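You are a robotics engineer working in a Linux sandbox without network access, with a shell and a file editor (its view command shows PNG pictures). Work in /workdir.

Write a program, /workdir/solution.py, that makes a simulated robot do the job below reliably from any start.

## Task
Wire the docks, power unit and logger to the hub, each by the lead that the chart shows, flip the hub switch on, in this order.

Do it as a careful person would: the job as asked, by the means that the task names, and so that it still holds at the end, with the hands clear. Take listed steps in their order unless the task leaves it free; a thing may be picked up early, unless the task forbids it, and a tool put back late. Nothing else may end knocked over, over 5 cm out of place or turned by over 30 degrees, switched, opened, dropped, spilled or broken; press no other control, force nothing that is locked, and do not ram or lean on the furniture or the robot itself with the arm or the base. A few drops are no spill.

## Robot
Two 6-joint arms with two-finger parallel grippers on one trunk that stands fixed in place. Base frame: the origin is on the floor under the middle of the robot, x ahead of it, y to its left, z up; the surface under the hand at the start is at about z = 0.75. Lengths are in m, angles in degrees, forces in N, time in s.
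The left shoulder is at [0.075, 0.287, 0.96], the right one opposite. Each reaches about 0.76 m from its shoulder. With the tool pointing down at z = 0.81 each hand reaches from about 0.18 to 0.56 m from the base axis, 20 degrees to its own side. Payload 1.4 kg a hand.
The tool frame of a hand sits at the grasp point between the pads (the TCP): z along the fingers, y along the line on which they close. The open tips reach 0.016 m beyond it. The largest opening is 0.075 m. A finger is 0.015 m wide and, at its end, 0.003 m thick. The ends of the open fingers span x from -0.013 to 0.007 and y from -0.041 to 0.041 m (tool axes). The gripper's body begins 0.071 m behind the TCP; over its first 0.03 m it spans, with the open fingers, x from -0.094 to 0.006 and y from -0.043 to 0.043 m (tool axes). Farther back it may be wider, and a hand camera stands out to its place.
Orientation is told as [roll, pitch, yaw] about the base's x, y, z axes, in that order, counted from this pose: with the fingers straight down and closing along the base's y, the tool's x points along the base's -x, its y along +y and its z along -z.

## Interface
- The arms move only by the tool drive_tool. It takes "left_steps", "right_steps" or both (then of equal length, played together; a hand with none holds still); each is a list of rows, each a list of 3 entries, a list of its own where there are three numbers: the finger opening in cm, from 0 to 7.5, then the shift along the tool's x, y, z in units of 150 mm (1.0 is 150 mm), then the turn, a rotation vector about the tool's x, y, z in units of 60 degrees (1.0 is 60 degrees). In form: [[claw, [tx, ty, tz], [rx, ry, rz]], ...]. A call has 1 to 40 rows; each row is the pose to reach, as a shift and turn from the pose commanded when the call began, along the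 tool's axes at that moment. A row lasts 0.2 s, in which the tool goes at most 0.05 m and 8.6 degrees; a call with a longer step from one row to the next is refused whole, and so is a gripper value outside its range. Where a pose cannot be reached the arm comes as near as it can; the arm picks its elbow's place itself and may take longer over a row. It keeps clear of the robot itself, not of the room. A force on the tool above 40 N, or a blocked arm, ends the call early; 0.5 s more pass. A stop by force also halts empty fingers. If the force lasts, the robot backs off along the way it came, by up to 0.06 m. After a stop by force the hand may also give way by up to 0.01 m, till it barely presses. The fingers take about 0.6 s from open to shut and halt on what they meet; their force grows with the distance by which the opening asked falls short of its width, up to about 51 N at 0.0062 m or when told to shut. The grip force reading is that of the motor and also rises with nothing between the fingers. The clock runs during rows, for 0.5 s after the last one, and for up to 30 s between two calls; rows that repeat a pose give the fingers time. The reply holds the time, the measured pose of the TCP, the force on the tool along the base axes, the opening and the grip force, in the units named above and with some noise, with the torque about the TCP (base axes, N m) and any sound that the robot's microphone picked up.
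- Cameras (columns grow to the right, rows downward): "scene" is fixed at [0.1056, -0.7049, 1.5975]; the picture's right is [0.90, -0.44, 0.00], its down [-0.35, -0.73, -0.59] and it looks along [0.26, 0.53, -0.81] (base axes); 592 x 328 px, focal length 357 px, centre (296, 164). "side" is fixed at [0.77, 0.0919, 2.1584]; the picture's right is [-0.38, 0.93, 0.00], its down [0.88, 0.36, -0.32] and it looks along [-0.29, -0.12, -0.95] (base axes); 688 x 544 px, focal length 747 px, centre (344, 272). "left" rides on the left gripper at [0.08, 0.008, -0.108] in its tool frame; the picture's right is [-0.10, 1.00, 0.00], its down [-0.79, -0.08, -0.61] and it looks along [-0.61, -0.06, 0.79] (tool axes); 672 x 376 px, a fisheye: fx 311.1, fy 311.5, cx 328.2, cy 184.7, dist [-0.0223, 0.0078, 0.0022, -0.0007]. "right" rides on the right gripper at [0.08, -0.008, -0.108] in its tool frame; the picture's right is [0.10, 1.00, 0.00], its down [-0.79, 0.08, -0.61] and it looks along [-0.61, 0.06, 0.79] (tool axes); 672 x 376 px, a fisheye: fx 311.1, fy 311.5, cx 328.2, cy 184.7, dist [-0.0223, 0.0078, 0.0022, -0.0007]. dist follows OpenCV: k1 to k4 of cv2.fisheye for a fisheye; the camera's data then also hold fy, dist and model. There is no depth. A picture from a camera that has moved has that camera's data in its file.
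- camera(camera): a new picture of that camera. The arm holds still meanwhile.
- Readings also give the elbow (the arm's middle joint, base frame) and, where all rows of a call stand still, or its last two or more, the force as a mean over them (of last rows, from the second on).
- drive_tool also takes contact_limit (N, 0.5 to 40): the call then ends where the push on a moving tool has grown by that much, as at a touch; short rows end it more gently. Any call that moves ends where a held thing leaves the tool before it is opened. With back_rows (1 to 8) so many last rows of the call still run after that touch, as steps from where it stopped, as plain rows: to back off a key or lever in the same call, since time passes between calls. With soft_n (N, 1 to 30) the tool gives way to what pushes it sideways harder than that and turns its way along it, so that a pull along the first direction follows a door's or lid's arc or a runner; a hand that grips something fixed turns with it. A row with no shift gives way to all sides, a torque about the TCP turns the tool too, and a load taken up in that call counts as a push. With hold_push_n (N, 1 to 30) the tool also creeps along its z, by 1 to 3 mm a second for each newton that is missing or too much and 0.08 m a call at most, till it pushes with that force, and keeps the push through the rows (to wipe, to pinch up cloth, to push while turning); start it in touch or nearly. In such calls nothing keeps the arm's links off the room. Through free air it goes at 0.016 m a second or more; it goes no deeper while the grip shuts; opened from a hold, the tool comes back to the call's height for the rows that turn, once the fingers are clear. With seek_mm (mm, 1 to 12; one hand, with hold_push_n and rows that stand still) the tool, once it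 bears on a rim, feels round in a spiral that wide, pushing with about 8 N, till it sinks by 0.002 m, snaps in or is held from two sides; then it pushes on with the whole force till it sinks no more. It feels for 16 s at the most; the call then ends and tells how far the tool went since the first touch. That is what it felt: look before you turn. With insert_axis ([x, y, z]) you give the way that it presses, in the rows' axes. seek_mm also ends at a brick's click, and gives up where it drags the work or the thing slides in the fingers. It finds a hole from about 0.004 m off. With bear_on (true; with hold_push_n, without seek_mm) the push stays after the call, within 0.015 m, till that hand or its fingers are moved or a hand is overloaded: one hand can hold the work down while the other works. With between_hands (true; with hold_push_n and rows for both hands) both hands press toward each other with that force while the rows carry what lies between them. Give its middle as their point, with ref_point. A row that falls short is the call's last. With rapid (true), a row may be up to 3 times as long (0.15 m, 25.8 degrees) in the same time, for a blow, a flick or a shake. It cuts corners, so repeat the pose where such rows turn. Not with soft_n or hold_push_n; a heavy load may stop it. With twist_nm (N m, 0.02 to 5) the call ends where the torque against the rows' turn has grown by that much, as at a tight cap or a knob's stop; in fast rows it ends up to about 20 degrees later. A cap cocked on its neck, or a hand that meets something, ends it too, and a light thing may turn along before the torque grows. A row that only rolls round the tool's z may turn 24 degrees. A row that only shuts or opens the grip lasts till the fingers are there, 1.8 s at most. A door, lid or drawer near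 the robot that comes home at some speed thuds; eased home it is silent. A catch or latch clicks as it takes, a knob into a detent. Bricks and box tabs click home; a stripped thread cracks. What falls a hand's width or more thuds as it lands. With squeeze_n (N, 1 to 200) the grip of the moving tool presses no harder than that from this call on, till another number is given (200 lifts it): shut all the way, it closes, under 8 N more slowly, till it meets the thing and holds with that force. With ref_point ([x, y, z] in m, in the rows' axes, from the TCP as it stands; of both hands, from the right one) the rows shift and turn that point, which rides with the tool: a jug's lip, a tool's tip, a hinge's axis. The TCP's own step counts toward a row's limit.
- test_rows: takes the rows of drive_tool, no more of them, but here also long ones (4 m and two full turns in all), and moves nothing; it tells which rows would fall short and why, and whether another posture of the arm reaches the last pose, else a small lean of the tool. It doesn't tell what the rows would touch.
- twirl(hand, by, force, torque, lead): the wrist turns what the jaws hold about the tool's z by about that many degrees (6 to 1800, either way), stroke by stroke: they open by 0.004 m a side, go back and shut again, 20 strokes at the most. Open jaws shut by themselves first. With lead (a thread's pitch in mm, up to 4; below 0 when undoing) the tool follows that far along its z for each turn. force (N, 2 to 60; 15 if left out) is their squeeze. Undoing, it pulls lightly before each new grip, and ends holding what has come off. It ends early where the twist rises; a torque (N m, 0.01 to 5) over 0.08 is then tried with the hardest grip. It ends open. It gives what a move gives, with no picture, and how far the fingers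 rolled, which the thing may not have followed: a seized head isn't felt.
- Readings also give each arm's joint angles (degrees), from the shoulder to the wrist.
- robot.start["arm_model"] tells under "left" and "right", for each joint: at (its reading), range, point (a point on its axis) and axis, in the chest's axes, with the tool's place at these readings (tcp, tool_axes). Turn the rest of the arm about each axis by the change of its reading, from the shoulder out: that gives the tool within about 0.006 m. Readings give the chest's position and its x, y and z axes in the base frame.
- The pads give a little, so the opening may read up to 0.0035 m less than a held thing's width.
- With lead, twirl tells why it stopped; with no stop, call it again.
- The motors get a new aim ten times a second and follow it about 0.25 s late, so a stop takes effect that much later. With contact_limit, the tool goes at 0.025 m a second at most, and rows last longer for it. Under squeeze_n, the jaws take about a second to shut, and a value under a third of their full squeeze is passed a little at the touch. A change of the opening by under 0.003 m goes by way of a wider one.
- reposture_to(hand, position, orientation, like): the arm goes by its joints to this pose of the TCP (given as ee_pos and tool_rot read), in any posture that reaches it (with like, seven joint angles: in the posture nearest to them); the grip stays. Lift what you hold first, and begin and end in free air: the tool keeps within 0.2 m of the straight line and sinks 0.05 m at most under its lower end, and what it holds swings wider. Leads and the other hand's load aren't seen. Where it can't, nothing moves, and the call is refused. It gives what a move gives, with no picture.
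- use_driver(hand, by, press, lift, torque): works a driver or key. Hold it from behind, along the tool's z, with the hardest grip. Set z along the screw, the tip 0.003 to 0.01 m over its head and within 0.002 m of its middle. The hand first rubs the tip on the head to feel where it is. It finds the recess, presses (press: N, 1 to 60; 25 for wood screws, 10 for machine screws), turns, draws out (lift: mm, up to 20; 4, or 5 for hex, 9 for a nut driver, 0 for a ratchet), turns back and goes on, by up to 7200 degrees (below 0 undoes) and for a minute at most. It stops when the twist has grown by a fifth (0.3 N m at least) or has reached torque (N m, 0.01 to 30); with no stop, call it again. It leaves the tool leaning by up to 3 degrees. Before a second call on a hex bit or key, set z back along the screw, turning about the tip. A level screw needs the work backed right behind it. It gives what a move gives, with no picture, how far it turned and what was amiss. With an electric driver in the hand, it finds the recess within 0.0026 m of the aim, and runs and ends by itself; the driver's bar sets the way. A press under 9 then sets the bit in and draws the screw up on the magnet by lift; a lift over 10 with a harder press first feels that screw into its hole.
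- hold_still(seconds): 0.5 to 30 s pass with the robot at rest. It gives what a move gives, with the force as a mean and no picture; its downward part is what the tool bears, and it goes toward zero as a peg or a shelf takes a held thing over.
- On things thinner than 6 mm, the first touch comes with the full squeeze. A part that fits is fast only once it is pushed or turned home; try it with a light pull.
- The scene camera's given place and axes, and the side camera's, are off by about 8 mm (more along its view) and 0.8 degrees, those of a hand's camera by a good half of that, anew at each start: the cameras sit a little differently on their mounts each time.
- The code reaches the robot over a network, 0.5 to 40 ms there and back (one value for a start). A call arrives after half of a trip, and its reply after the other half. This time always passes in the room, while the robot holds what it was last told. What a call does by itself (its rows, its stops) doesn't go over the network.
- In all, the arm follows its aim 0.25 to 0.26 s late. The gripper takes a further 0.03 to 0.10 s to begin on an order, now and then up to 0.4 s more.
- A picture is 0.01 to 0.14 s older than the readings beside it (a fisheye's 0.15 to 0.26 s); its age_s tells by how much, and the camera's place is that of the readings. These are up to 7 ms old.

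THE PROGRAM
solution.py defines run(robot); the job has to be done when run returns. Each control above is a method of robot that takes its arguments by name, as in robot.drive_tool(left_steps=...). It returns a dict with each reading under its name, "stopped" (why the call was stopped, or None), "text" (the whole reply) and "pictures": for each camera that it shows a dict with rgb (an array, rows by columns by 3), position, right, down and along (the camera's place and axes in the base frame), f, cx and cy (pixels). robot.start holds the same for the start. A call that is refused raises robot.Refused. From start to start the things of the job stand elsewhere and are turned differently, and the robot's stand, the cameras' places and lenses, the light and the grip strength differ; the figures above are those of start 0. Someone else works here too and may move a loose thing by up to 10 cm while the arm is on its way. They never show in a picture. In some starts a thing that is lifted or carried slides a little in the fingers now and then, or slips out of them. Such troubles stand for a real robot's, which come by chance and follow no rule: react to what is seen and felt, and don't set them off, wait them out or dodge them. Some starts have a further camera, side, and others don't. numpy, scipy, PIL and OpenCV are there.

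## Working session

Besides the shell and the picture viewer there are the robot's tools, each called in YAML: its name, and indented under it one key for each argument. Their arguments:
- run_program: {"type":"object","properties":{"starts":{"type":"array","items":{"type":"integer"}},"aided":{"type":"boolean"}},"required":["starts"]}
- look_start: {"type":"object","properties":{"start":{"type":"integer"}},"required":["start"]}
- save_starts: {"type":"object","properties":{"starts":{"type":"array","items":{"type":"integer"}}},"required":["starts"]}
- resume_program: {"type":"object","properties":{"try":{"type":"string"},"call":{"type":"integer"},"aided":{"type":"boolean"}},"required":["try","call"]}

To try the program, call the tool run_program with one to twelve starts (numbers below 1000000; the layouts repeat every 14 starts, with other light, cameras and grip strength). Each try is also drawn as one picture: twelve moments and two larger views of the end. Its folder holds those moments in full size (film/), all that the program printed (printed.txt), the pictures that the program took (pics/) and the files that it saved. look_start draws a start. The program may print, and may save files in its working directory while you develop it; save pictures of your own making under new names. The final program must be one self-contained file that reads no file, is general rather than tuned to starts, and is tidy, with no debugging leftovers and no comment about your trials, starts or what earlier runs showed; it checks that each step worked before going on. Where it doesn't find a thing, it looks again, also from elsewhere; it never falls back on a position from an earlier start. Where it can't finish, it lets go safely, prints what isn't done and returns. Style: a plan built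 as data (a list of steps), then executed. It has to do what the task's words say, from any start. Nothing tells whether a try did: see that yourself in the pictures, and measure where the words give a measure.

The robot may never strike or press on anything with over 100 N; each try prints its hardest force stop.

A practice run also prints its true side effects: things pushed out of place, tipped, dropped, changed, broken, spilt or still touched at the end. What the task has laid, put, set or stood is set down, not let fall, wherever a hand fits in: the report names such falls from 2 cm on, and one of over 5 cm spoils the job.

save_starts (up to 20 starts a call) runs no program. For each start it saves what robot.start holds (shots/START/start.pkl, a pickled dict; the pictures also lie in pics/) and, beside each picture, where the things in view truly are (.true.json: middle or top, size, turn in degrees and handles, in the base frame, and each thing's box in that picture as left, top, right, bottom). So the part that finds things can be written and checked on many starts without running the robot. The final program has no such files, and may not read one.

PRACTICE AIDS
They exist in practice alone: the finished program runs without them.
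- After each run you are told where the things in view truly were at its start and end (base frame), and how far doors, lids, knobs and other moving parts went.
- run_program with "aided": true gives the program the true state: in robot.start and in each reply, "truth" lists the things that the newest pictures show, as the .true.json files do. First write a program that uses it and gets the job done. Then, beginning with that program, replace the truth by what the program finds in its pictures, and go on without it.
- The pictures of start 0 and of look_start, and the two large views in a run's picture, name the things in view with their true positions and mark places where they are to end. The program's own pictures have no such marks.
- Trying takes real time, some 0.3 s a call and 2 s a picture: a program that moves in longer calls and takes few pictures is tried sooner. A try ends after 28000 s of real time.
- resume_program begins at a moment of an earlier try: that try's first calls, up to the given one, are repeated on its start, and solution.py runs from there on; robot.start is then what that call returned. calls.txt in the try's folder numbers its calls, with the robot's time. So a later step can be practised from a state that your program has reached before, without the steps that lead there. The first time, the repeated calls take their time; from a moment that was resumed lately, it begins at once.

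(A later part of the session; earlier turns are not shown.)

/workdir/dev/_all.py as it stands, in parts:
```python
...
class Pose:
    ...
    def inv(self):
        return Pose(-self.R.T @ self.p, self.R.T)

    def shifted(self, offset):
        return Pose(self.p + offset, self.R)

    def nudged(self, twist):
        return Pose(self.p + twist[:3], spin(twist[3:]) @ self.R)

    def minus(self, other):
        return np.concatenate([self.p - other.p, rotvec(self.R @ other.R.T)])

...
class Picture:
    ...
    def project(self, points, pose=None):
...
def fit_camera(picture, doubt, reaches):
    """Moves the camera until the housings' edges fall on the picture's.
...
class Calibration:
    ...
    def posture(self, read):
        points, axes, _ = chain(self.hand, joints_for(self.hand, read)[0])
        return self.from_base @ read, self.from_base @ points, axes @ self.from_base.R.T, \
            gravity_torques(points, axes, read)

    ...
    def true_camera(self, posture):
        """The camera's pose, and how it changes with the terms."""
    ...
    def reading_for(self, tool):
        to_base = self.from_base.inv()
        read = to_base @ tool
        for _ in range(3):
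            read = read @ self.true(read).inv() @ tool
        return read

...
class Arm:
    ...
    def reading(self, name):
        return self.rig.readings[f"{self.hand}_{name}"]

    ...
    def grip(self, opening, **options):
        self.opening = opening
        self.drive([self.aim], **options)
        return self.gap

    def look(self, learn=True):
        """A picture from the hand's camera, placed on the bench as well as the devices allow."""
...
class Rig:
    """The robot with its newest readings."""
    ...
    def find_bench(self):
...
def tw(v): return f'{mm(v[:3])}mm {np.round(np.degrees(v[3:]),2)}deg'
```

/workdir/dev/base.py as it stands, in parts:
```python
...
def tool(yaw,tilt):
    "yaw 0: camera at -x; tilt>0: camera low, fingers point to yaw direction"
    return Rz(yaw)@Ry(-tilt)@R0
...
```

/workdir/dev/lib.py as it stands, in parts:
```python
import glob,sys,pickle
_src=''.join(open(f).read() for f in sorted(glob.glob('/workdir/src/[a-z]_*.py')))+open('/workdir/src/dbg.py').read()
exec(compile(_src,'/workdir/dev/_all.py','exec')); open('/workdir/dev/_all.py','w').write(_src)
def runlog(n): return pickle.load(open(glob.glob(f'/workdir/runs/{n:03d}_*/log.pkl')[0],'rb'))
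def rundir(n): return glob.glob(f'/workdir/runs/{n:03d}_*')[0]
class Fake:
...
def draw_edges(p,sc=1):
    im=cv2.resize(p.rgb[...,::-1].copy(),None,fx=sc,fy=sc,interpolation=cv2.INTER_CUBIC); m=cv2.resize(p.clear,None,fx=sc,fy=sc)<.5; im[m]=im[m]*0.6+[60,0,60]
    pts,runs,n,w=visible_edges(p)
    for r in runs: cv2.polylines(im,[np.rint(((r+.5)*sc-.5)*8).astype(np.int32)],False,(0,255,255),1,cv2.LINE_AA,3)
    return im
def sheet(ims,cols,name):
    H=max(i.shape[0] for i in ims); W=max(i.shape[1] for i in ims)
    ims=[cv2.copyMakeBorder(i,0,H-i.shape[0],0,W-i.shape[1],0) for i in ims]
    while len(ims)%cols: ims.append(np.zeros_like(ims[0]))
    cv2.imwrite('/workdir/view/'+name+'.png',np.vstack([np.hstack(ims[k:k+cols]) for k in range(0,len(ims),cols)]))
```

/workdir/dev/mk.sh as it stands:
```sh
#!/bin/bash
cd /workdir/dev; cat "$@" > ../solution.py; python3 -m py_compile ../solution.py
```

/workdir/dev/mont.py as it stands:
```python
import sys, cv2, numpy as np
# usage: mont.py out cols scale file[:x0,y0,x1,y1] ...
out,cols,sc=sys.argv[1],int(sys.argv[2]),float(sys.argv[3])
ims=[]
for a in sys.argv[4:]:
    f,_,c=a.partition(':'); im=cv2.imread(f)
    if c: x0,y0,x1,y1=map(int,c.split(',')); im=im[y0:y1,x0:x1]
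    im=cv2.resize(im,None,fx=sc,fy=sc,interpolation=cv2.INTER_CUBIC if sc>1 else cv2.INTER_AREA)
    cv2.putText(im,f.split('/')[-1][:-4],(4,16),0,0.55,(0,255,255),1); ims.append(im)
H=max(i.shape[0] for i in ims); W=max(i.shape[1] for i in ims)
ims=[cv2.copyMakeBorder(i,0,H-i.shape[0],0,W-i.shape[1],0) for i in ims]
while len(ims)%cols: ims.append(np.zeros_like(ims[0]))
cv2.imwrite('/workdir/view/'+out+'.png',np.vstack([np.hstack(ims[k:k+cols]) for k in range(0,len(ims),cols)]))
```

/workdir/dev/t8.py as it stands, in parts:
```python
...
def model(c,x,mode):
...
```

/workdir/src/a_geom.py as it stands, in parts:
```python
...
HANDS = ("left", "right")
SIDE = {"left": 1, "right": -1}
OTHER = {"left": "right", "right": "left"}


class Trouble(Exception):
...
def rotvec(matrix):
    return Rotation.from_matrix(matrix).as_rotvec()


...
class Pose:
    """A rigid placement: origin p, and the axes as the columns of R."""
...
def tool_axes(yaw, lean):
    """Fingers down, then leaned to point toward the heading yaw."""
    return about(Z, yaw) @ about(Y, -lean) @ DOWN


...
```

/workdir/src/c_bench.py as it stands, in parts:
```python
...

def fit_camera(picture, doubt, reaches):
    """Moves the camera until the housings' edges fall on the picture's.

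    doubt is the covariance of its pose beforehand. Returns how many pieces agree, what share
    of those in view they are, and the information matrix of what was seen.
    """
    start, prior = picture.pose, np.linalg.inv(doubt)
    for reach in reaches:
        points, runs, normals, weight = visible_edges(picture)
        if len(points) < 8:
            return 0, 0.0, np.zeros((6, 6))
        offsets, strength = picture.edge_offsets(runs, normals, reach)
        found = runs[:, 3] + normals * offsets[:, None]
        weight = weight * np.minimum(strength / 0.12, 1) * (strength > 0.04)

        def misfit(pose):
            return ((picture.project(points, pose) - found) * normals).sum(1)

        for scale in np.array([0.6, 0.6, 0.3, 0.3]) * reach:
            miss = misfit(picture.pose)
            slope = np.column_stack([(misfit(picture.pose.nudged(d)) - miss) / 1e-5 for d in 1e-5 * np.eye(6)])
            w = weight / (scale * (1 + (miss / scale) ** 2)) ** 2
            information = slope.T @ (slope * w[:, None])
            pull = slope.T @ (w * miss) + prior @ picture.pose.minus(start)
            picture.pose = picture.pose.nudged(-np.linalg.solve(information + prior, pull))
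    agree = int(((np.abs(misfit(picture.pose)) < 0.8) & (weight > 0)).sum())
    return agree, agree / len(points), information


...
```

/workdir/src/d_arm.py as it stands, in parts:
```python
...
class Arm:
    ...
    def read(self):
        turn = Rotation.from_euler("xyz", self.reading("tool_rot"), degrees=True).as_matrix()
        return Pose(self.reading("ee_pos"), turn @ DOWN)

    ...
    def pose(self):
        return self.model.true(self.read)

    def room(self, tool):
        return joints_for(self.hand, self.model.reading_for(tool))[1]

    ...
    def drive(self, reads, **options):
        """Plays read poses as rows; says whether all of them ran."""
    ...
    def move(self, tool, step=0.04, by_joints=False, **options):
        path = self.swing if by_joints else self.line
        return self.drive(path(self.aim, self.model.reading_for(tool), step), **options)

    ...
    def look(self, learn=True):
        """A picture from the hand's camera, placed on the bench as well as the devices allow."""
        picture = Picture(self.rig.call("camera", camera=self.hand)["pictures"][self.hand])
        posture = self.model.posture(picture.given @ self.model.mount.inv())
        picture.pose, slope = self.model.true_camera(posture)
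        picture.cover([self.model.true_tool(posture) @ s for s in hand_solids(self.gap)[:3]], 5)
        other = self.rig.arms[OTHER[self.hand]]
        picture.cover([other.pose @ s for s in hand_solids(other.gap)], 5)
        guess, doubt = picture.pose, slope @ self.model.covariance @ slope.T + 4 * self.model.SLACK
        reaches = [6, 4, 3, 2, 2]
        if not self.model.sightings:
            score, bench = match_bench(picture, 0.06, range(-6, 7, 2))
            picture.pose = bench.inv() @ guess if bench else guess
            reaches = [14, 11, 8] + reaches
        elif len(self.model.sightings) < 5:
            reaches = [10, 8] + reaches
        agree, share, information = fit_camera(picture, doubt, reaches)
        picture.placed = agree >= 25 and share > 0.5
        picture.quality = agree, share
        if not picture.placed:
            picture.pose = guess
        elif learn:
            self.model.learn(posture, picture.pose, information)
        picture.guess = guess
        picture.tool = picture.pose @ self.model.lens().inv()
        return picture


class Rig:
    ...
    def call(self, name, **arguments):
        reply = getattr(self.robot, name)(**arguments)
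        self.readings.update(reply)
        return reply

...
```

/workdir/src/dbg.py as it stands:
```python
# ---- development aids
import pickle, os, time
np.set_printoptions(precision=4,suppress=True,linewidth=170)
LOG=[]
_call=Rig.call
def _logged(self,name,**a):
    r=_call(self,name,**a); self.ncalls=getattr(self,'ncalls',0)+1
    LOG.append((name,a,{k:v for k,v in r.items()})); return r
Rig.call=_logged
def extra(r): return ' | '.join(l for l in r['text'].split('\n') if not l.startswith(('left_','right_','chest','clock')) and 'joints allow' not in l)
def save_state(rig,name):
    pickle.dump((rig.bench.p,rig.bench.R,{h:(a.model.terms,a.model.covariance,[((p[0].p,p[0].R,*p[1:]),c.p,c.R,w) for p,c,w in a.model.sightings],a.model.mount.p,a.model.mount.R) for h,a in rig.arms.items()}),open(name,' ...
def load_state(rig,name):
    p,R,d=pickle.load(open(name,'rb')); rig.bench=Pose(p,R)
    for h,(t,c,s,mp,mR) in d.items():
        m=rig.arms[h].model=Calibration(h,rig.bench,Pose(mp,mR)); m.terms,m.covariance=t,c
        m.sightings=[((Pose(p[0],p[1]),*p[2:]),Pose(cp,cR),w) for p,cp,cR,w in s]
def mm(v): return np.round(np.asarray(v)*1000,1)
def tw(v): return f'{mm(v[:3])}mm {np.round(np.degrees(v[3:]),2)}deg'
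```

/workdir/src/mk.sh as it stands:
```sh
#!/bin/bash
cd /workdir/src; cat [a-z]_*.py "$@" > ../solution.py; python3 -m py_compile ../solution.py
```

View /workdir/view/a.png

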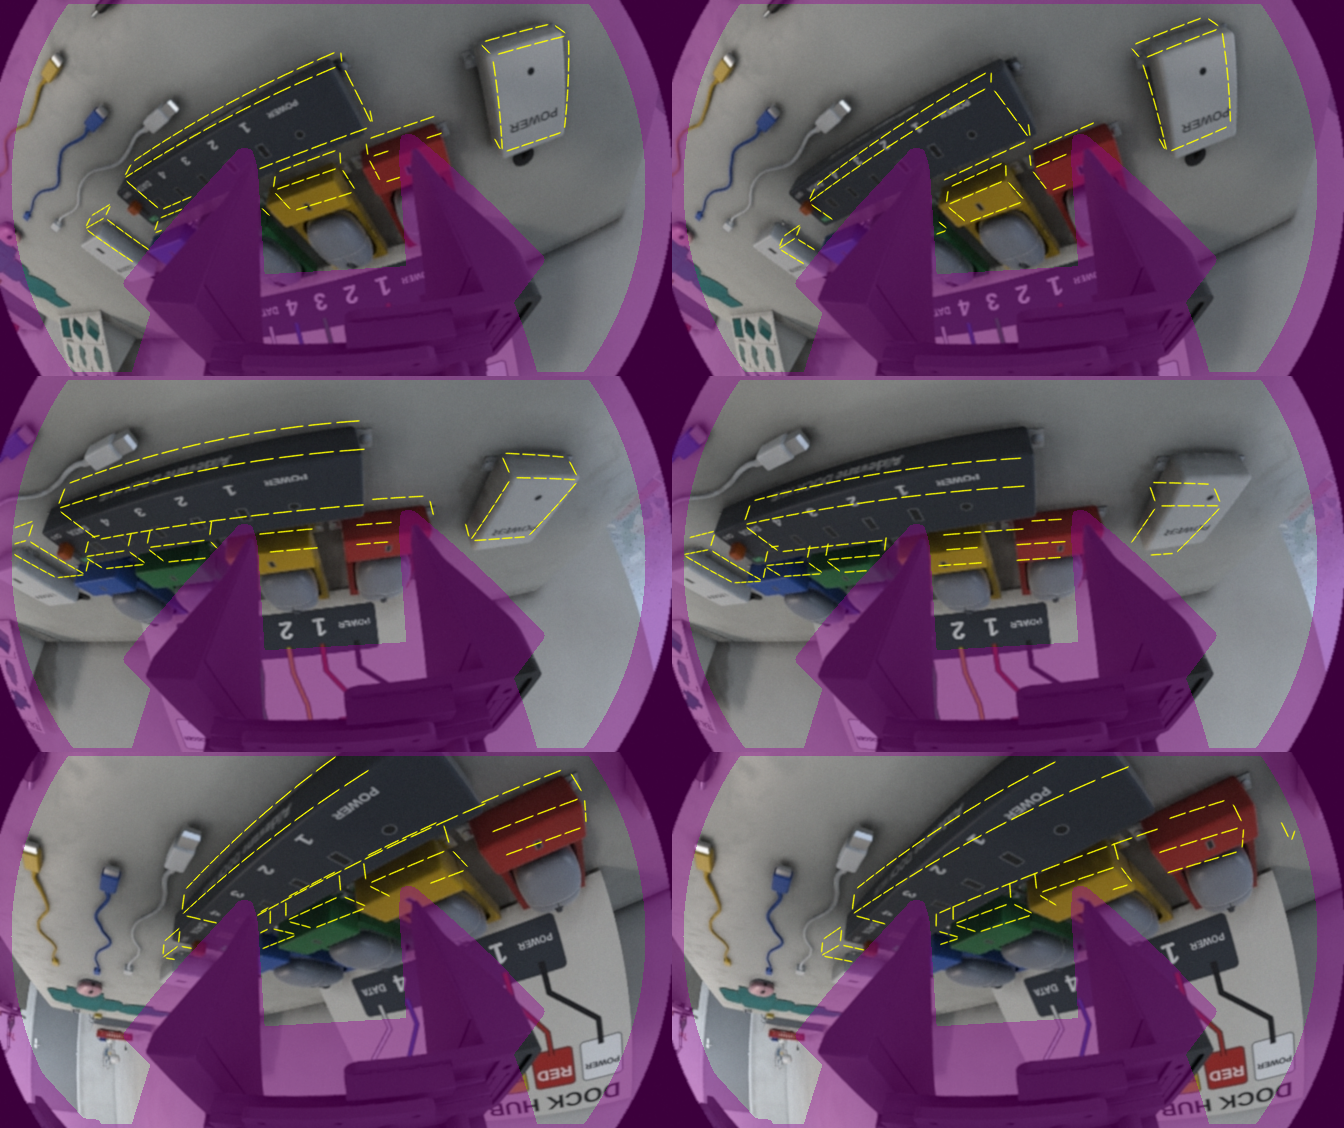

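```bash
cd /workdir; cat > dev/u2.py <<'EOF'
from lib import *
L=runlog(5); R=Fake(0); rig=Rig(R); rig.find_bench(); ims=[]
rng=np.random.default_rng(0)
for name,a,r in L:
    if name=='camera':
        h=a['camera']; R.next=r; arm=rig.arms[h]; p=arm.look(learn=False)
        post=arm.model.posture(p.given@arm.model.mount.inv()); g,sl=arm.model.true_camera(post); doubt=sl@arm.model.covariance@sl.T
        res=[]; t=time.time()
        for d in rng.multivariate_normal(np.zeros(6),doubt*0.7,40):
            p.pose=g.nudged(d); ag,sh,inf=fit_camera(p,doubt,[14,10,7,4,3,2]); res.append((ag,round(sh,2),p.pose))
        res.sort(key=lambda r:-r[0]); print(h,round(time.time()-t,1),[r[:2] for r in res[:8]],tw(res[0][2].minus(g)))
        p.pose=res[0][2]; ims.append(draw_edges(p))
    else: rig.readings.update(r)
sheet(ims[:6],2,'a')
EOF
cd dev; python3 u2.py
```

```text
left 1.4 [(89, 0.75), (88, 0.75), (46, 0.4), (44, 0.4), (44, 0.34), (42, 0.38), (40, 0.34), (39, 0.31)] [15.4  0.7  1.1]mm [ 2.39  3.88 -0.9 ]deg
left 1.3 [(101, 0.81), (100, 0.8), (63, 0.51), (52, 0.41), (50, 0.34), (44, 0.32), (43, 0.3), (41, 0.27)] [16.5  5.7 -1.8]mm [ 2.85  4.39 -1.2 ]deg
left 1.5 [(48, 0.45), (44, 0.45), (39, 0.37), (36, 0.4), (33, 0.34), (31, 0.29), (31, 0.29), (29, 0.28)] [ -9.5 -17.2   4.3]mm [ 3.31 -3.07 -1.01]deg
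left 1.5 [(79, 0.86), (74, 0.8), (41, 0.42), (41, 0.43), (39, 0.4), (37, 0.42), (35, 0.38), (34, 0.35)] [15.2  2.1 -6.5]mm [ 2.23  2.67 -1.06]deg
left 1.3 [(42, 0.7), (34, 0.55), (32, 0.52), (32, 0.56), (31, 0.55), (31, 0.42), (30, 0.43), (30, 0.37)] [ 16.6 -10.3   5.2]mm [3.51 3.75 0.62]deg
left 1.5 [(51, 0.42), (45, 0.36), (39, 0.35), (38, 0.32), (37, 0.32), (36, 0.29), (34, 0.3), (34, 0.28)] [ 2.3 10.5 -7.2]mm [ 2.35  2.53 -2.22]deg
left 1.3 [(76, 0.78), (71, 0.73), (37, 0.41), (35, 0.38), (33, 0.29), (33, 0.38), (33, 0.38), (32, 0.29)] [18.6  4.5 -0.5]mm [ 3.17  3.71 -0.88]deg
right 1.5 [(114, 0.92), (113, 0.91), (113, 0.91), (113, 0.91), (102, 0.81), (83, 0.67), (53, 0.44), (52, 0.41)] [11.7  6.7 -2.3]mm [-0.2  -1.88 -0.93]deg
right 1.4 [(106, 0.86), (105, 0.85), (105, 0.85), (103, 0.84), (93, 0.74), (70, 0.55), (59, 0.49), (54, 0.41)] [9.4 8.1 0.7]mm [-0.5  -1.31 -1.01]deg
right 1.7 [(120, 0.86), (118, 0.84), (117, 0.84), (82, 0.54), (80, 0.52), (80, 0.51), (76, 0.49), (71, 0.46)] [12.1  3.7  2.5]mm [ 0.54 -1.58 -0.88]deg
right 1.3 [(80, 0.74), (79, 0.73), (79, 0.73), (65, 0.62), (64, 0.59), (53, 0.52), (53, 0.49), (48, 0.47)] [4.7 4.5 3.8]mm [-0.03 -1.23 -1.22]deg
right 1.2 [(84, 0.88), (78, 0.81), (77, 0.8), (61, 0.62), (61, 0.62), (55, 0.57), (48, 0.45), (47, 0.54)] [ 2.5  4.5 -1.2]mm [-0.68 -2.15 -0.42]deg
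right 1.0 [(56, 0.79), (55, 0.77), (48, 0.56), (37, 0.59), (37, 0.59), (36, 0.43), (32, 0.41), (30, 0.39)] [9.5 4.7 3.4]mm [-0.66 -0.59 -0.65]deg
right 1.3 [(79, 0.63), (78, 0.62), (74, 0.57), (58, 0.48), (54, 0.41), (53, 0.39), (43, 0.33), (40, 0.35)] [13.3  4.6  1.9]mm [ 0.87 -2.07 -0.92]deg
right 1.5 [(94, 0.83), (93, 0.83), (93, 0.83), (92, 0.83), (92, 0.83), (92, 0.83), (91, 0.82), (66, 0.61)] [10.8  7.1  0.9]mm [ 0.24 -1.51 -1.14]deg
```

View /workdir/view/a.png

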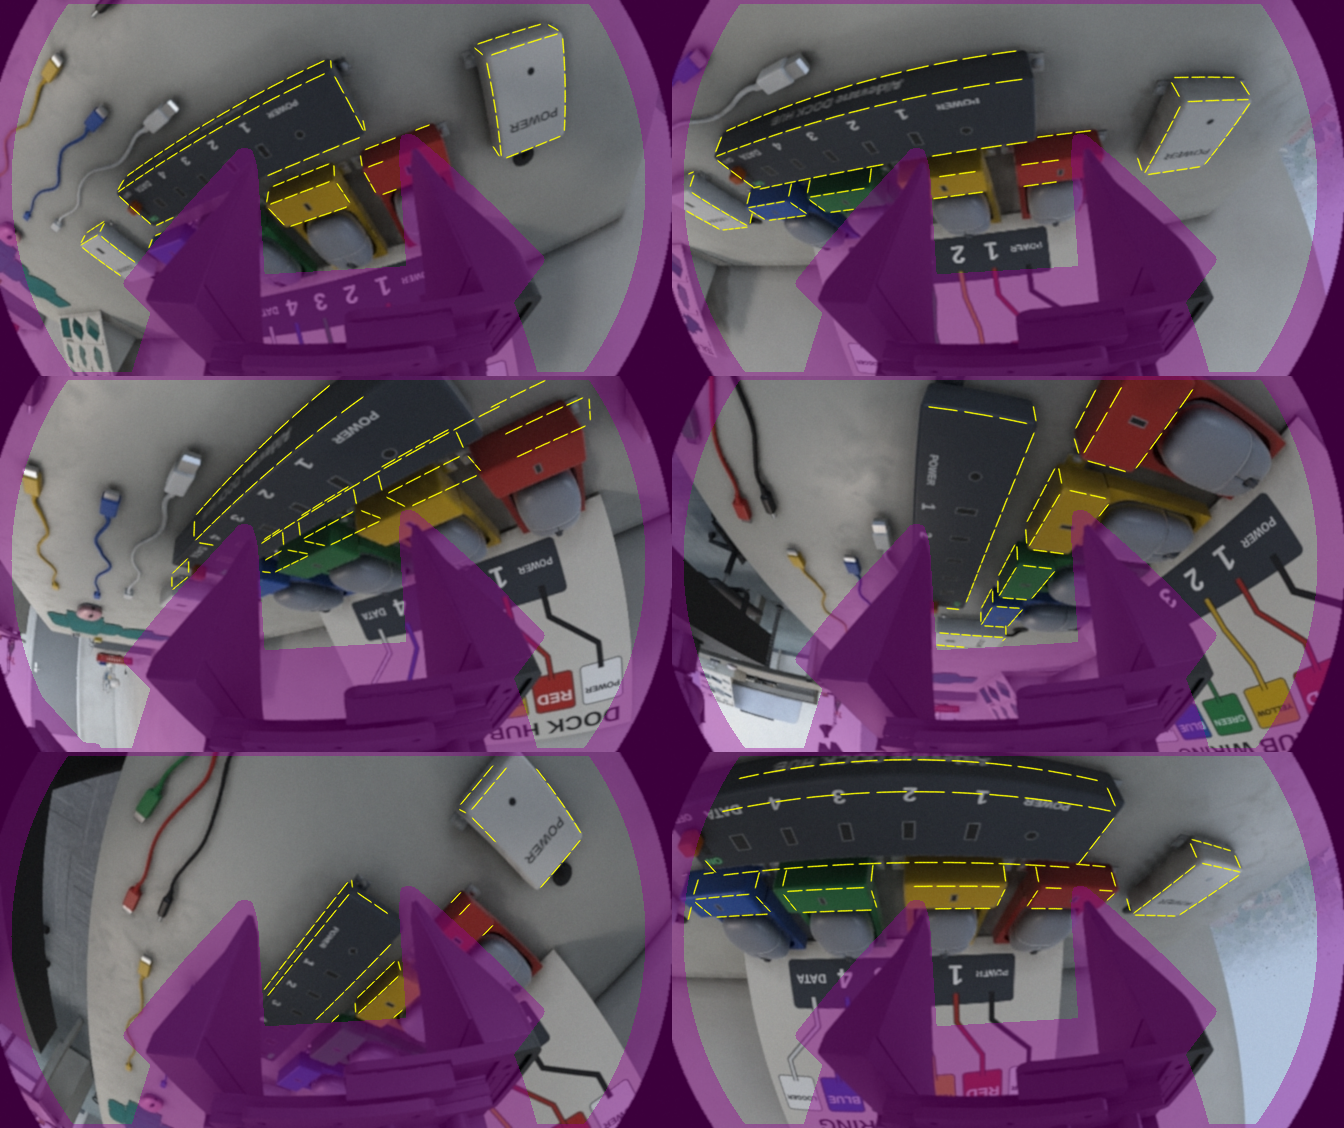

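```bash
cd /workdir; python3 - <<'EOF'
import re
s=open('src/c_bench.py').read()
s=s.replace('''def fit_camera(picture, doubt, reaches):
    """Moves the camera until the housings' edges fall on the picture's.

    doubt is the covariance of its pose beforehand. Returns how many pieces agree, what share
    of those in view they are, and the information matrix of what was seen.
    """
    start, prior = picture.pose, np.linalg.inv(doubt)
''','''def fit_camera(picture, guess, doubt, reaches):
    """Moves the camera until the housings' edges fall on the picture's.

    guess and doubt are its pose and covariance beforehand. Returns how many pieces agree, what
    share of those in view they are, and the information matrix of what was seen.
    """
    prior = np.linalg.inv(doubt)
''').replace("picture.pose.minus(start)","picture.pose.minus(guess)")
open('src/c_bench.py','w').write(s)
s=open('src/d_arm.py').read()
a=s.index("        reaches = [6, 4, 3, 2, 2]"); b=s.index("        picture.quality = agree")
s=s[:a]+'''        known, best = len(self.model.sightings), (-1,)
        reaches = ([14, 10, 7], [10, 7], [6])[min((known + 2) // 3, 2)] + [4, 3, 2, 2]
        for attempt in range((250, 30, 3)[min((known + 2) // 3, 2)]):
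            picture.pose = guess.nudged(RANDOM.multivariate_normal(np.zeros(6), doubt) * min(attempt, 1))
            best = max(best, (*fit_camera(picture, guess, doubt, reaches), picture.pose), key=lambda f: f[0])
            if best[0] >= 50 and best[1] > 0.72:
                break
        agree, share, information, picture.pose = best
        picture.placed = agree >= 25 and share > 0.5 if known > 3 else agree >= 50 and share > 0.65
'''+s[b:]
open('src/d_arm.py','w').write(s)
s=open('src/a_geom.py').read()
s=s.replace('''OTHER = {"left": "right", "right": "left"}
''','''OTHER = {"left": "right", "right": "left"}
RANDOM = np.random.default_rng(0)
''')
open('src/a_geom.py','w').write(s)
s=open('src/dbg.py').read()
s=s.replace("a.model.mount.p,a.model.mount.R) for","a.model.mount.p,a.model.mount.R,a.aim.p,a.aim.R,a.opening) for").replace("(t,c,s,mp,mR) in d.items():","(t,c,s,mp,mR,ap,aR,op) in d.items():\n        rig.arms[h].aim=Pose(ap,aR); rig.arms[h].opening=op")
open('src/dbg.py','w').write(s)
EOF
cat > dev/x1.py <<'EOF'
def park(a): a.move(Pose([-0.2,SIDE[a.hand]*0.36,0.24],tool_axes(0,0)),by_joints=True)
def run(robot):
    rig=Rig(robot); f=rig.find_bench(); print(rig.bench.p,np.degrees(rotvec(rig.bench.R)))
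    for h in HANDS: park(rig.arms[h])
    for h in HANDS:
        a=rig.arms[h]; s=SIDE[h]
        for x,y,z,yaw,lean in[(-.07,.08,.16,0,10),(-.04,.12,.13,-20,10),(-.05,.1,.1,0,30),(-.03,.05,.09,-40,35),(0,.1,.1,-70,25),(-.02,.05,.1,20,35),(-.12,.05,.12,-10,15)]:
            T=Pose([x,s*y,z],tool_axes(s*yaw,lean)); room=a.room(T)
            if room<3: print('skip',h,x,y,z,room); continue
            a.move(T,by_joints=True); a.drive([a.aim]); t=time.process_time(); p=a.look(); print(h,round(room),p.quality,tw(p.pose.minus(p.guess)),round(time.process_time()-t,2))
        m=a.model; print(mm(m.terms[:3]),np.degrees(m.terms[3:18]).round(2),mm(m.terms[18:21]))
        park(a)
    rig.call('hold_still',seconds=0.5)
    print(rig.ncalls); save_state(rig,'state.pkl'); pickle.dump(LOG,open('log.pkl','wb'))
EOF
src/mk.sh dbg.py ../dev/x1.py
```

```text
(no output)
```

run_program:
  starts: [0]
  aided: true

```text
start 0: the program ran to its end; ended at 54 s after 47 calls; force stops 0; side effects: none; picture: runs/006_start0/film.png
truly, at the start (base frame, m): red lead middle [0.281, 0.067, 0.752]; red plug middle [0.269, -0.095, 0.754], turned 171.0 degrees; red plug middle [0.273, 0.229, 0.754], turned 2.0 degrees; yellow lead middle [0.307, -0.35, 0.752]; yellow plug middle [0.306, -0.185, 0.754], turned 1.0 degrees; yellow plug middle [0.31, -0.514, 0.754], turned -179.0 degrees; green lead middle [0.294, 0.172, 0.754]; green plug middle [0.256, 0.012, 0.755], turned 166.0 degrees; green plug middle [0.333, 0.331, 0.754], turned -14.0 degrees; blue lead middle [0.386, -0.348, 0.752]; blue plug middle [0.379, -0.184, 0.754], turned 2.0 degrees; blue plug middle [0.391, -0.512, 0.754], turned -178.0 degrees; black lead middle [0.319, 0.084, 0.753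]; black plug middle [0.31, -0.081, 0.755], turned 177.0 degrees; black plug middle [0.329, 0.249, 0.755], turned -3.0 degrees; white lead middle [0.43, -0.282, 0.753]
truly, at the end (base frame, m): red lead middle [0.281, 0.067, 0.752]; red plug middle [0.269, -0.095, 0.754], turned 171.0 degrees; red plug middle [0.273, 0.229, 0.754], turned 2.0 degrees; yellow lead middle [0.307, -0.35, 0.752]; yellow plug middle [0.306, -0.185, 0.754], turned 1.0 degrees; yellow plug middle [0.31, -0.514, 0.754], turned -179.0 degrees; green lead middle [0.294, 0.172, 0.754]; green plug middle [0.256, 0.012, 0.755], turned 166.0 degrees; green plug middle [0.333, 0.331, 0.754], turned -14.0 degrees; blue lead middle [0.386, -0.348, 0.752]; blue plug middle [0.379, -0.184, 0.754], turned 2.0 degrees; blue plug middle [0.391, -0.512, 0.754], turned -178.0 degrees; black lead middle [0.319, 0.084, 0.753]; black plug middle [0.31, -0.081, 0.755], turned 177.0 degrees; black plug middle [0.329, 0.249, 0.755], turned -3.0 degrees; white lead middle [0.43, -0.282, 0.753]
[ 0.5   -0.094  0.75 ] [0. 0. 0.]
left 8 (125, 0.8865248226950354) [17.7  4.   0.8]mm [ 2.41  4.27 -1.04]deg 1.35
left 27 (90, 0.7563025210084033) [ 1.  -2.2  0.4]mm [ 0.22 -0.05  0.  ]deg 0.07
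left 50 (100, 0.7633587786259542) [ 3.5 -1.6 -1.5]mm [-0.03  0.27 -0.06]deg 0.07
left 68 (78, 0.7358490566037735) [ 0.5  1.5 -0.2]mm [ 0.12 -0.09  0.2 ]deg 0.07
left 43 (82, 0.8723404255319149) [ 0.2 -0.6 -0.4]mm [-0.08  0.07  0.  ]deg 0.06
left 32 (80, 0.6956521739130435) [-0.2 -0.9 -0.5]mm [ 0.04  0.01 -0.35]deg 0.11
left 39 (90, 0.8108108108108109) [ 0.3  0.1 -0.1]mm [0.06 0.03 0.06]deg 0.08
[-1.  -1.3 -1.1] [ 0.5   0.04  0.13 -0.14  0.58  0.03  3.68 -0.72 -1.08  0.    0.02 -0.02 -0.06  0.13  0.  ] [26.2 -4.4 -0.4]
right 30 (122, 0.7870967741935484) [14.4  0.8  7. ]mm [ 0.1  -0.54 -0.96]deg 0.85
right 37 (88, 0.7333333333333333) [-2.3  1.8 -2.2]mm [-0.31  0.07  0.14]deg 0.22
right 58 (110, 0.7913669064748201) [-2.2  0.4 -2.9]mm [ 0.37 -0.49  0.19]deg 0.07
right 57 (72, 0.6990291262135923) [-1.   1.5 -0.4]mm [-0.09 -0.2   0.08]deg 1.1
right 44 (74, 0.7872340425531915) [-0.3  1.  -0.4]mm [-0.25  0.12 -0.03]deg 0.06
right 47 (74, 0.6166666666666667) [-0.9  1.1 -1.6]mm [ 0.11 -0.04  0.04]deg 0.14
right 48 (83, 0.7980769230769231) [-0.1  1.4 -0.9]mm [ 0.08 -0.19  0.04]deg 0.06
[2.6 6.5 0.7] [ 0.34  0.59  0.49  0.58  0.52 -1.29 -0.48  1.26  1.32  0.    0.01 -0.06  0.13  0.1   0.  ] [ 1.6 -8.4 -1.9]
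47
```

```bash
cd /workdir; cat > dev/xc.py <<'EOF'
def park(a): a.move(Pose([-0.2,SIDE[a.hand]*0.36,0.24],tool_axes(0,0)),by_joints=True)
def begin(robot,run):
    import glob
    rig=Rig(robot); load_state(rig,glob.glob(f'/workdir/runs/{run:03d}_*/state.pkl')[0]); return rig
def shot(rig,*cams):
    return [rig.call('camera',camera=c) for c in cams]
def finish(rig):
    rig.call('hold_still',seconds=0.5); save_state(rig,'state.pkl'); pickle.dump(LOG,open('log.pkl','wb')); print('calls',rig.ncalls)
def settle(a,T,n=2):
    for _ in range(n):
        e=a.model.reading_for(T).minus(a.read); a.drive([a.aim.nudged(e)]*2)
    return tw(a.pose.minus(T))
def st(a): return f"{mm(a.pose.p)} F{np.array(a.reading('force'))} gap {a.gap} grip {a.reading('grasp_force')}"
EOF
cat > dev/x2.py <<'EOF'
def run(robot):
    rig=begin(robot,6); a=rig.arms['right']; b=rig.arms['left']
    P=rig.bench.inv()@np.array([0.306,-0.185,0.754])
    T=Pose([P[0],P[1]-0.004,0.017],tool_axes(90,0)); print(a.room(T))
    a.opening=0.035
    a.move(T.shifted(0.05*Z),by_joints=True); print(settle(a,T.shifted(0.05*Z))); p=a.look(); print(p.quality)
    a.move(T.shifted(0.008*Z),step=0.015); print(settle(a,T.shifted(0.008*Z)),st(a)); a.look()
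    a.move(T.shifted(0.002*Z),step=0.003); print(st(a)); print(settle(a,T.shifted(0.001*Z),1),st(a)); a.look()
    print(a.grip(0.0),st(a)); a.look()
    a.move(T.shifted(0.06*Z),step=0.02); print(st(a)); a.look()
    B=Pose([-0.2,-0.02,0.1],tool_axes(-70,45)); print(b.room(B)); b.move(B,by_joints=True); b.look(); shot(rig,'scene','side')
    a.move(T.shifted(0.15*Z),step=0.02); print(st(a)); b.look(); shot(rig,'scene','side')
    finish(rig)
EOF
src/mk.sh dbg.py ../dev/xc.py ../dev/x2.py
```

```text
(no output)
```

resume_program:
  try: "006_start0"
  call: 47
  aided: true

```text
start 0: the program ran to its end; ended at 72 s after 24 calls; force stops 0; side effects: ww yellow lead a is still touched; picture: runs/007_start0/film.png
truly, at the start (base frame, m): red lead middle [0.281, 0.067, 0.752]; red plug middle [0.269, -0.095, 0.754], turned 171.0 degrees; red plug middle [0.273, 0.229, 0.754], turned 2.0 degrees; yellow lead middle [0.307, -0.35, 0.752]; yellow plug middle [0.306, -0.185, 0.754], turned 1.0 degrees; yellow plug middle [0.31, -0.514, 0.754], turned -179.0 degrees; green lead middle [0.294, 0.172, 0.754]; green plug middle [0.256, 0.012, 0.755], turned 166.0 degrees; green plug middle [0.333, 0.331, 0.754], turned -14.0 degrees; blue lead middle [0.386, -0.348, 0.752]; blue plug middle [0.379, -0.184, 0.754], turned 2.0 degrees; blue plug middle [0.391, -0.512, 0.754], turned -178.0 degrees; black lead middle [0.319, 0.084, 0.753]; black plug middle [0.31, -0.081, 0.755], turned 177.0 degrees; black plug middle [0.329, 0.249, 0.755], turned -3.0 degrees; white lead middle [0.43, -0.282, 0.753]
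truly, at the end (base frame, m): red lead middle [0.281, 0.067, 0.752]; red plug middle [0.269, -0.095, 0.754], turned 171.0 degrees; red plug middle [0.273, 0.229, 0.754], turned 2.0 degrees; yellow lead middle [0.301, -0.329, 0.83]; yellow plug middle [0.296, -0.184, 0.9], turned 0.0 degrees; yellow plug middle [0.307, -0.474, 0.757], turned -177.0 degrees; green lead middle [0.294, 0.172, 0.754]; green plug middle [0.256, 0.012, 0.755], turned 166.0 degrees; green plug middle [0.333, 0.331, 0.754], turned -14.0 degrees; blue lead middle [0.386, -0.348, 0.752]; blue plug middle [0.379, -0.184, 0.754], turned 2.0 degrees; blue plug middle [0.391, -0.512, 0.754], turned -178.0 degrees; black lead middle [0.319, 0.084, 0.753]; black plug middle [0.31, -0.081, 0.755], turned 177.0 degrees; black plug middle [0.329, 0.249, 0.755], turned -3.0 degrees; white lead middle [0.43, -0.282, 0.753]
44.96155796228064
[-1.1 -0.8 -0.6]mm [-0.14  0.18  0.14]deg
(54, 0.675)
[-0.5 -1.1 -0.2]mm [ 0.01  0.33 -0.15]deg [-194.5  -96.1   24.8] F[-0.3 -0.2  0.9] gap 0.035 grip 0.1
[-194.2  -95.2   23.4] F[-2.  -0.3  4.6] gap 0.035 grip 0.1
[6.2 1.1 0.6]mm [-0.15 -1.34 -0.06]deg [-187.8  -93.9   18.6] F[0.1 0.9 1.6] gap 0.035 grip 0.0
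0.0152 [-187.8  -93.7   18.2] F[0.  0.1 2.5] gap 0.0152 grip 51.5
[-192.8  -95.9   75.1] F[ 0.1 -0.5  0. ] gap 0.0152 grip 50.9
57.16958651175419
[-193.2  -95.7  165.5] F[ 0.3 -0.2 -1.4] gap 0.0152 grip 50.9
calls 24
```

```bash
cd /workdir; ls runs/007_start0/pics/*.png; cd runs/007_start0/pics; python3 ../../../dev/mont.py a 2 1 $(ls *_right.png | tail -5) $(ls *_left.png | tail -2) $(ls *scene.png | tail -1)
```

```text
runs/007_start0/pics/062_right.png
runs/007_start0/pics/066_right.png
runs/007_start0/pics/070_right.png
runs/007_start0/pics/072_right.png
runs/007_start0/pics/074_right.png
runs/007_start0/pics/077_left.png
runs/007_start0/pics/078_scene.png
runs/007_start0/pics/079_side.png
runs/007_start0/pics/081_left.png
runs/007_start0/pics/082_scene.png
runs/007_start0/pics/083_side.png
```

View /workdir/view/a.png

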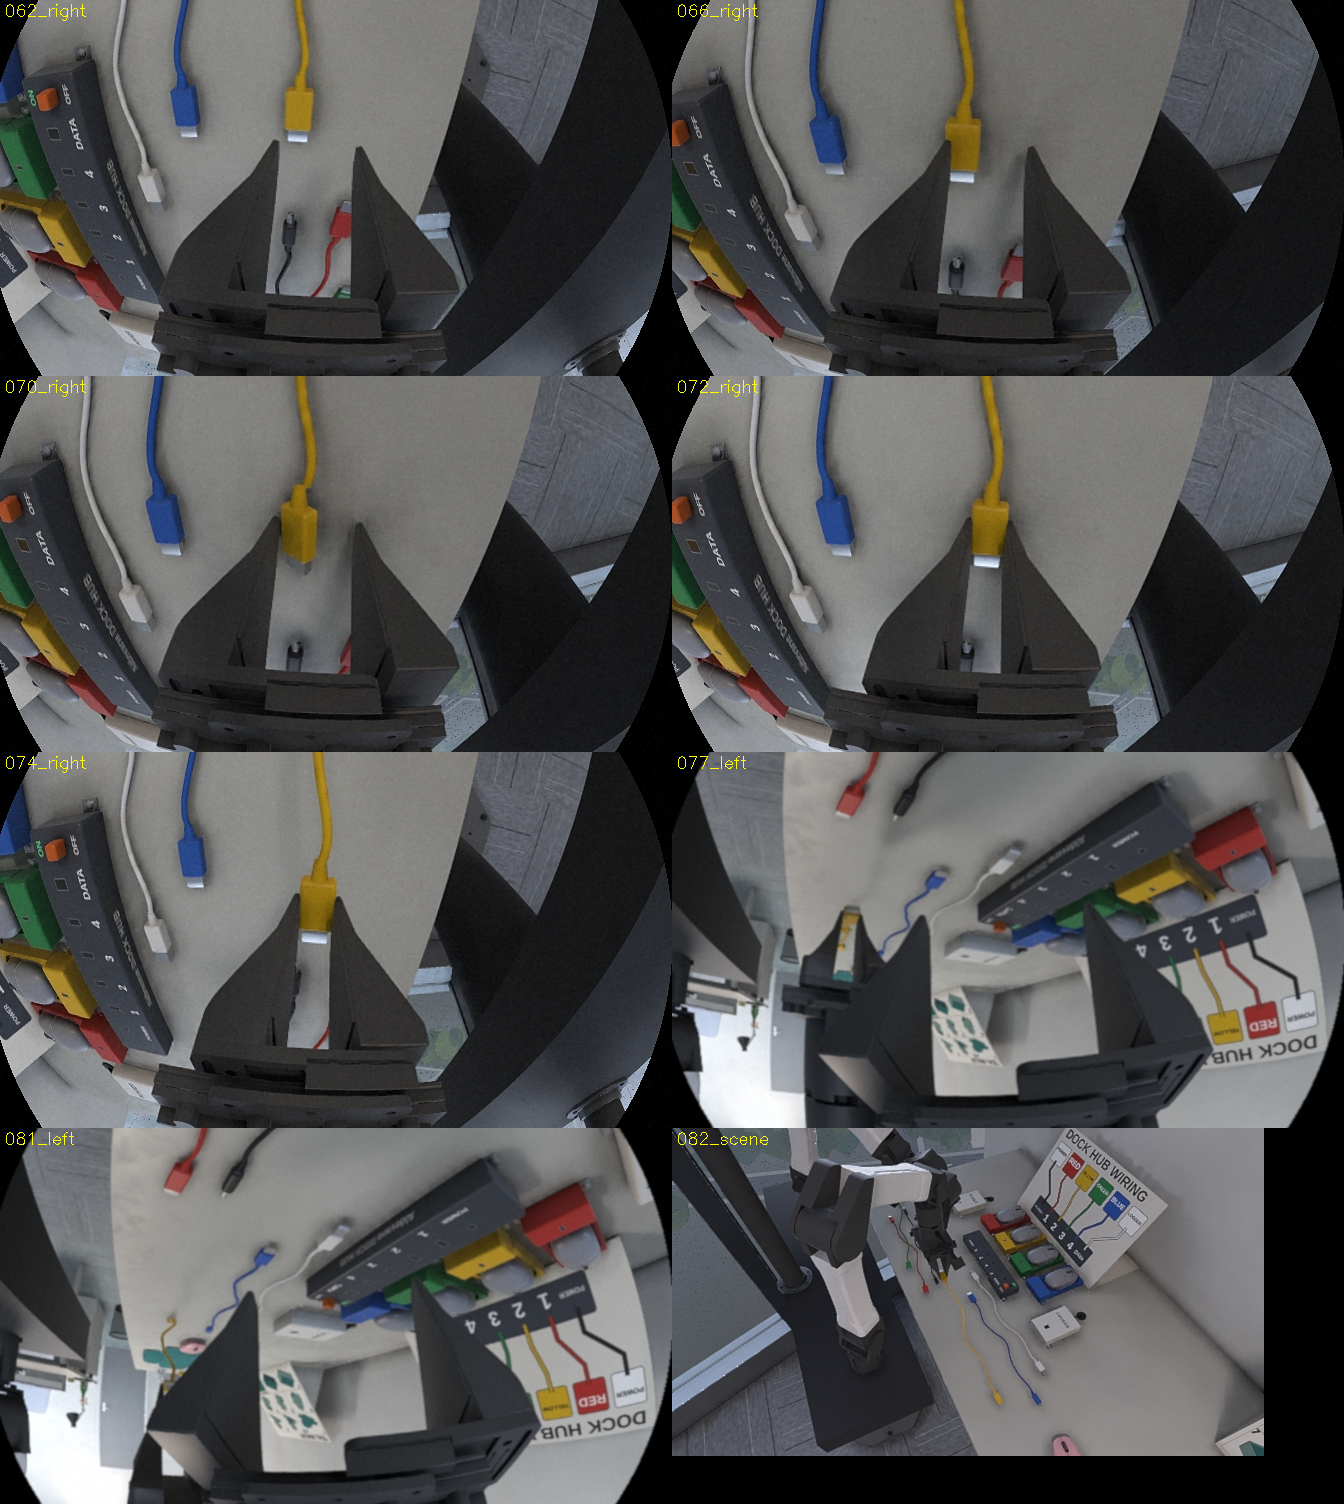

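```bash
cd /workdir; cat > dev/u3.py <<'EOF'
from lib import *
R=Fake(0); rig=Rig(R); load_state(rig,rundir(6)+'/state.pkl'); ims=[]
T={'yA':[0.306,-0.185,0.754],'bA':[0.379,-0.184,0.754],'rA':[0.269,-0.095,0.754],'k':[0.31,-0.081,0.755],'gA':[0.256,0.012,0.755]}
for name,a,r in runlog(6)[20:]+runlog(7)[:5]:
    if name=='camera':
        h=a['camera']; R.next=r; p=rig.arms[h].look(learn=False); im=draw_edges(p,1)
        for k,v in T.items():
            u=p.project(rig.bench.inv()@np.array(v)); cv2.circle(im,tuple(np.rint(u).astype(int)),2,(255,255,0),-1)
        for s in(1,-1):
            u=p.project(p.tool@np.array([0.002,s*rig.arms[h].gap/2,0.016])); cv2.circle(im,tuple(np.rint(u).astype(int)),2,(0,255,0),-1)
        ims.append(im)
    else: rig.readings.update(r)
sheet([ims[k] for k in (1,2,-2,-1)],2,'a')
print([ (t['name'] if 'name' in t else t) for t in runlog(7)[-2][2]['truth']][:3], runlog(7)[-2][2]['truth'][1])
EOF
cd dev; python3 u3.py
```

```text
['red lead', 'red plug', 'red plug'] {'name': 'red plug', 'centre': [0.269, -0.095, 0.754], 'size': [0.016, 0.009, 0.044], 'yaw': 171.0, 'tilt': 90, 'foot_top_z': [0.75, 0.759]}
```

View /workdir/view/a.png

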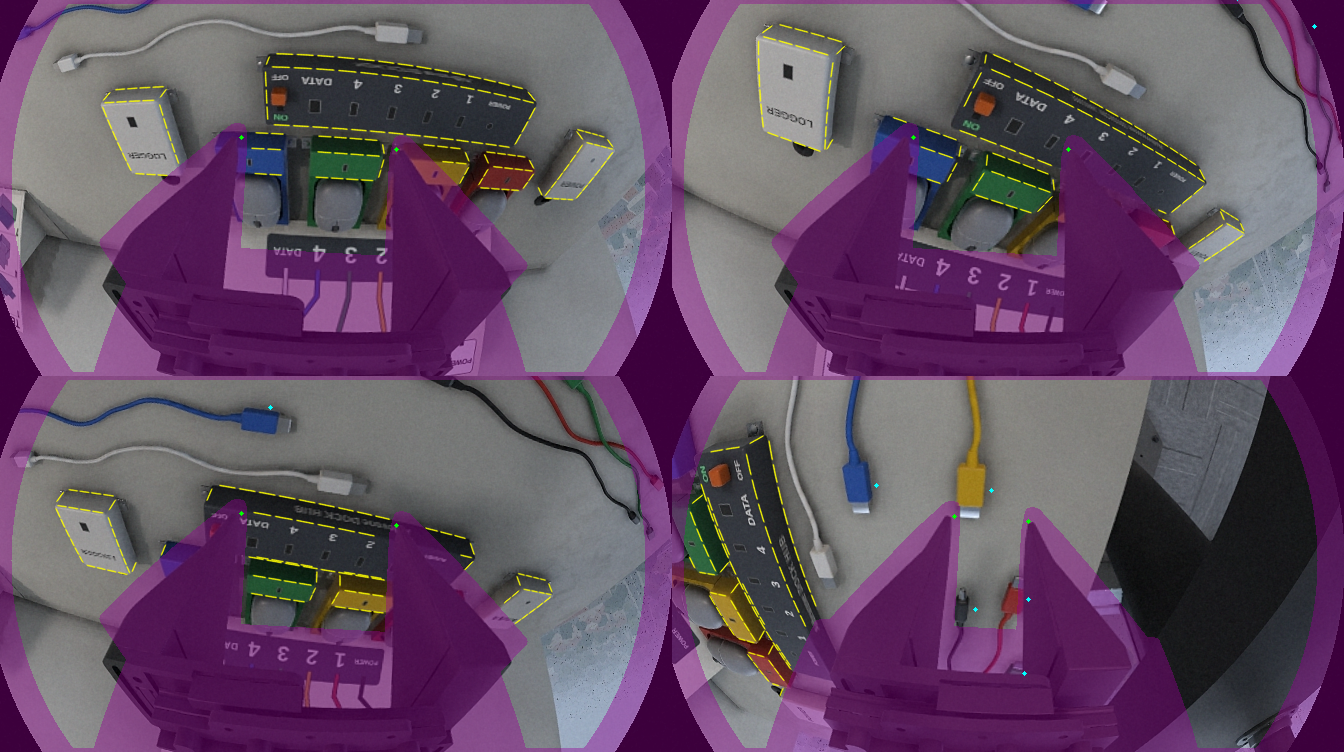

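```bash
cd /workdir/runs/007_start0; ls film; python3 ../../dev/mont.py a 2 2.5 pics/078_scene.png:200,100,440,300 pics/082_scene.png:200,100,440,300 pics/083_side.png:120,130,360,330; cat calls.txt | tail -30 | cut -c1-200
```

```text
00_0s.png
01_7s.png
02_18s.png
03_24s.png
04_31s.png
05_43s.png
06_48s.png
07_58s.png
08_63s.png
09_70s.png
10_71s.png
11_72s.png
42 47.6 s camera
43 49.4 s drive_tool
44 50.1 s drive_tool
45 50.2 s camera
46 53.1 s drive_tool
47 54.1 s hold_still
48 57.3 s drive_tool
49 58.2 s drive_tool
50 59.1 s drive_tool
51 59.1 s camera
52 60.4 s drive_tool
53 61.3 s drive_tool
54 62.2 s drive_tool
55 62.3 s camera
56 63.3 s drive_tool
57 64.2 s drive_tool
58 64.2 s camera
59 65.3 s drive_tool
60 65.3 s camera
61 66.7 s drive_tool
62 66.7 s camera
63 69.5 s drive_tool
64 69.5 s camera
65 69.7 s camera
66 69.7 s camera
67 71.2 s drive_tool
68 71.2 s camera
69 71.3 s camera
70 71.3 s camera
71 72.3 s hold_still
```

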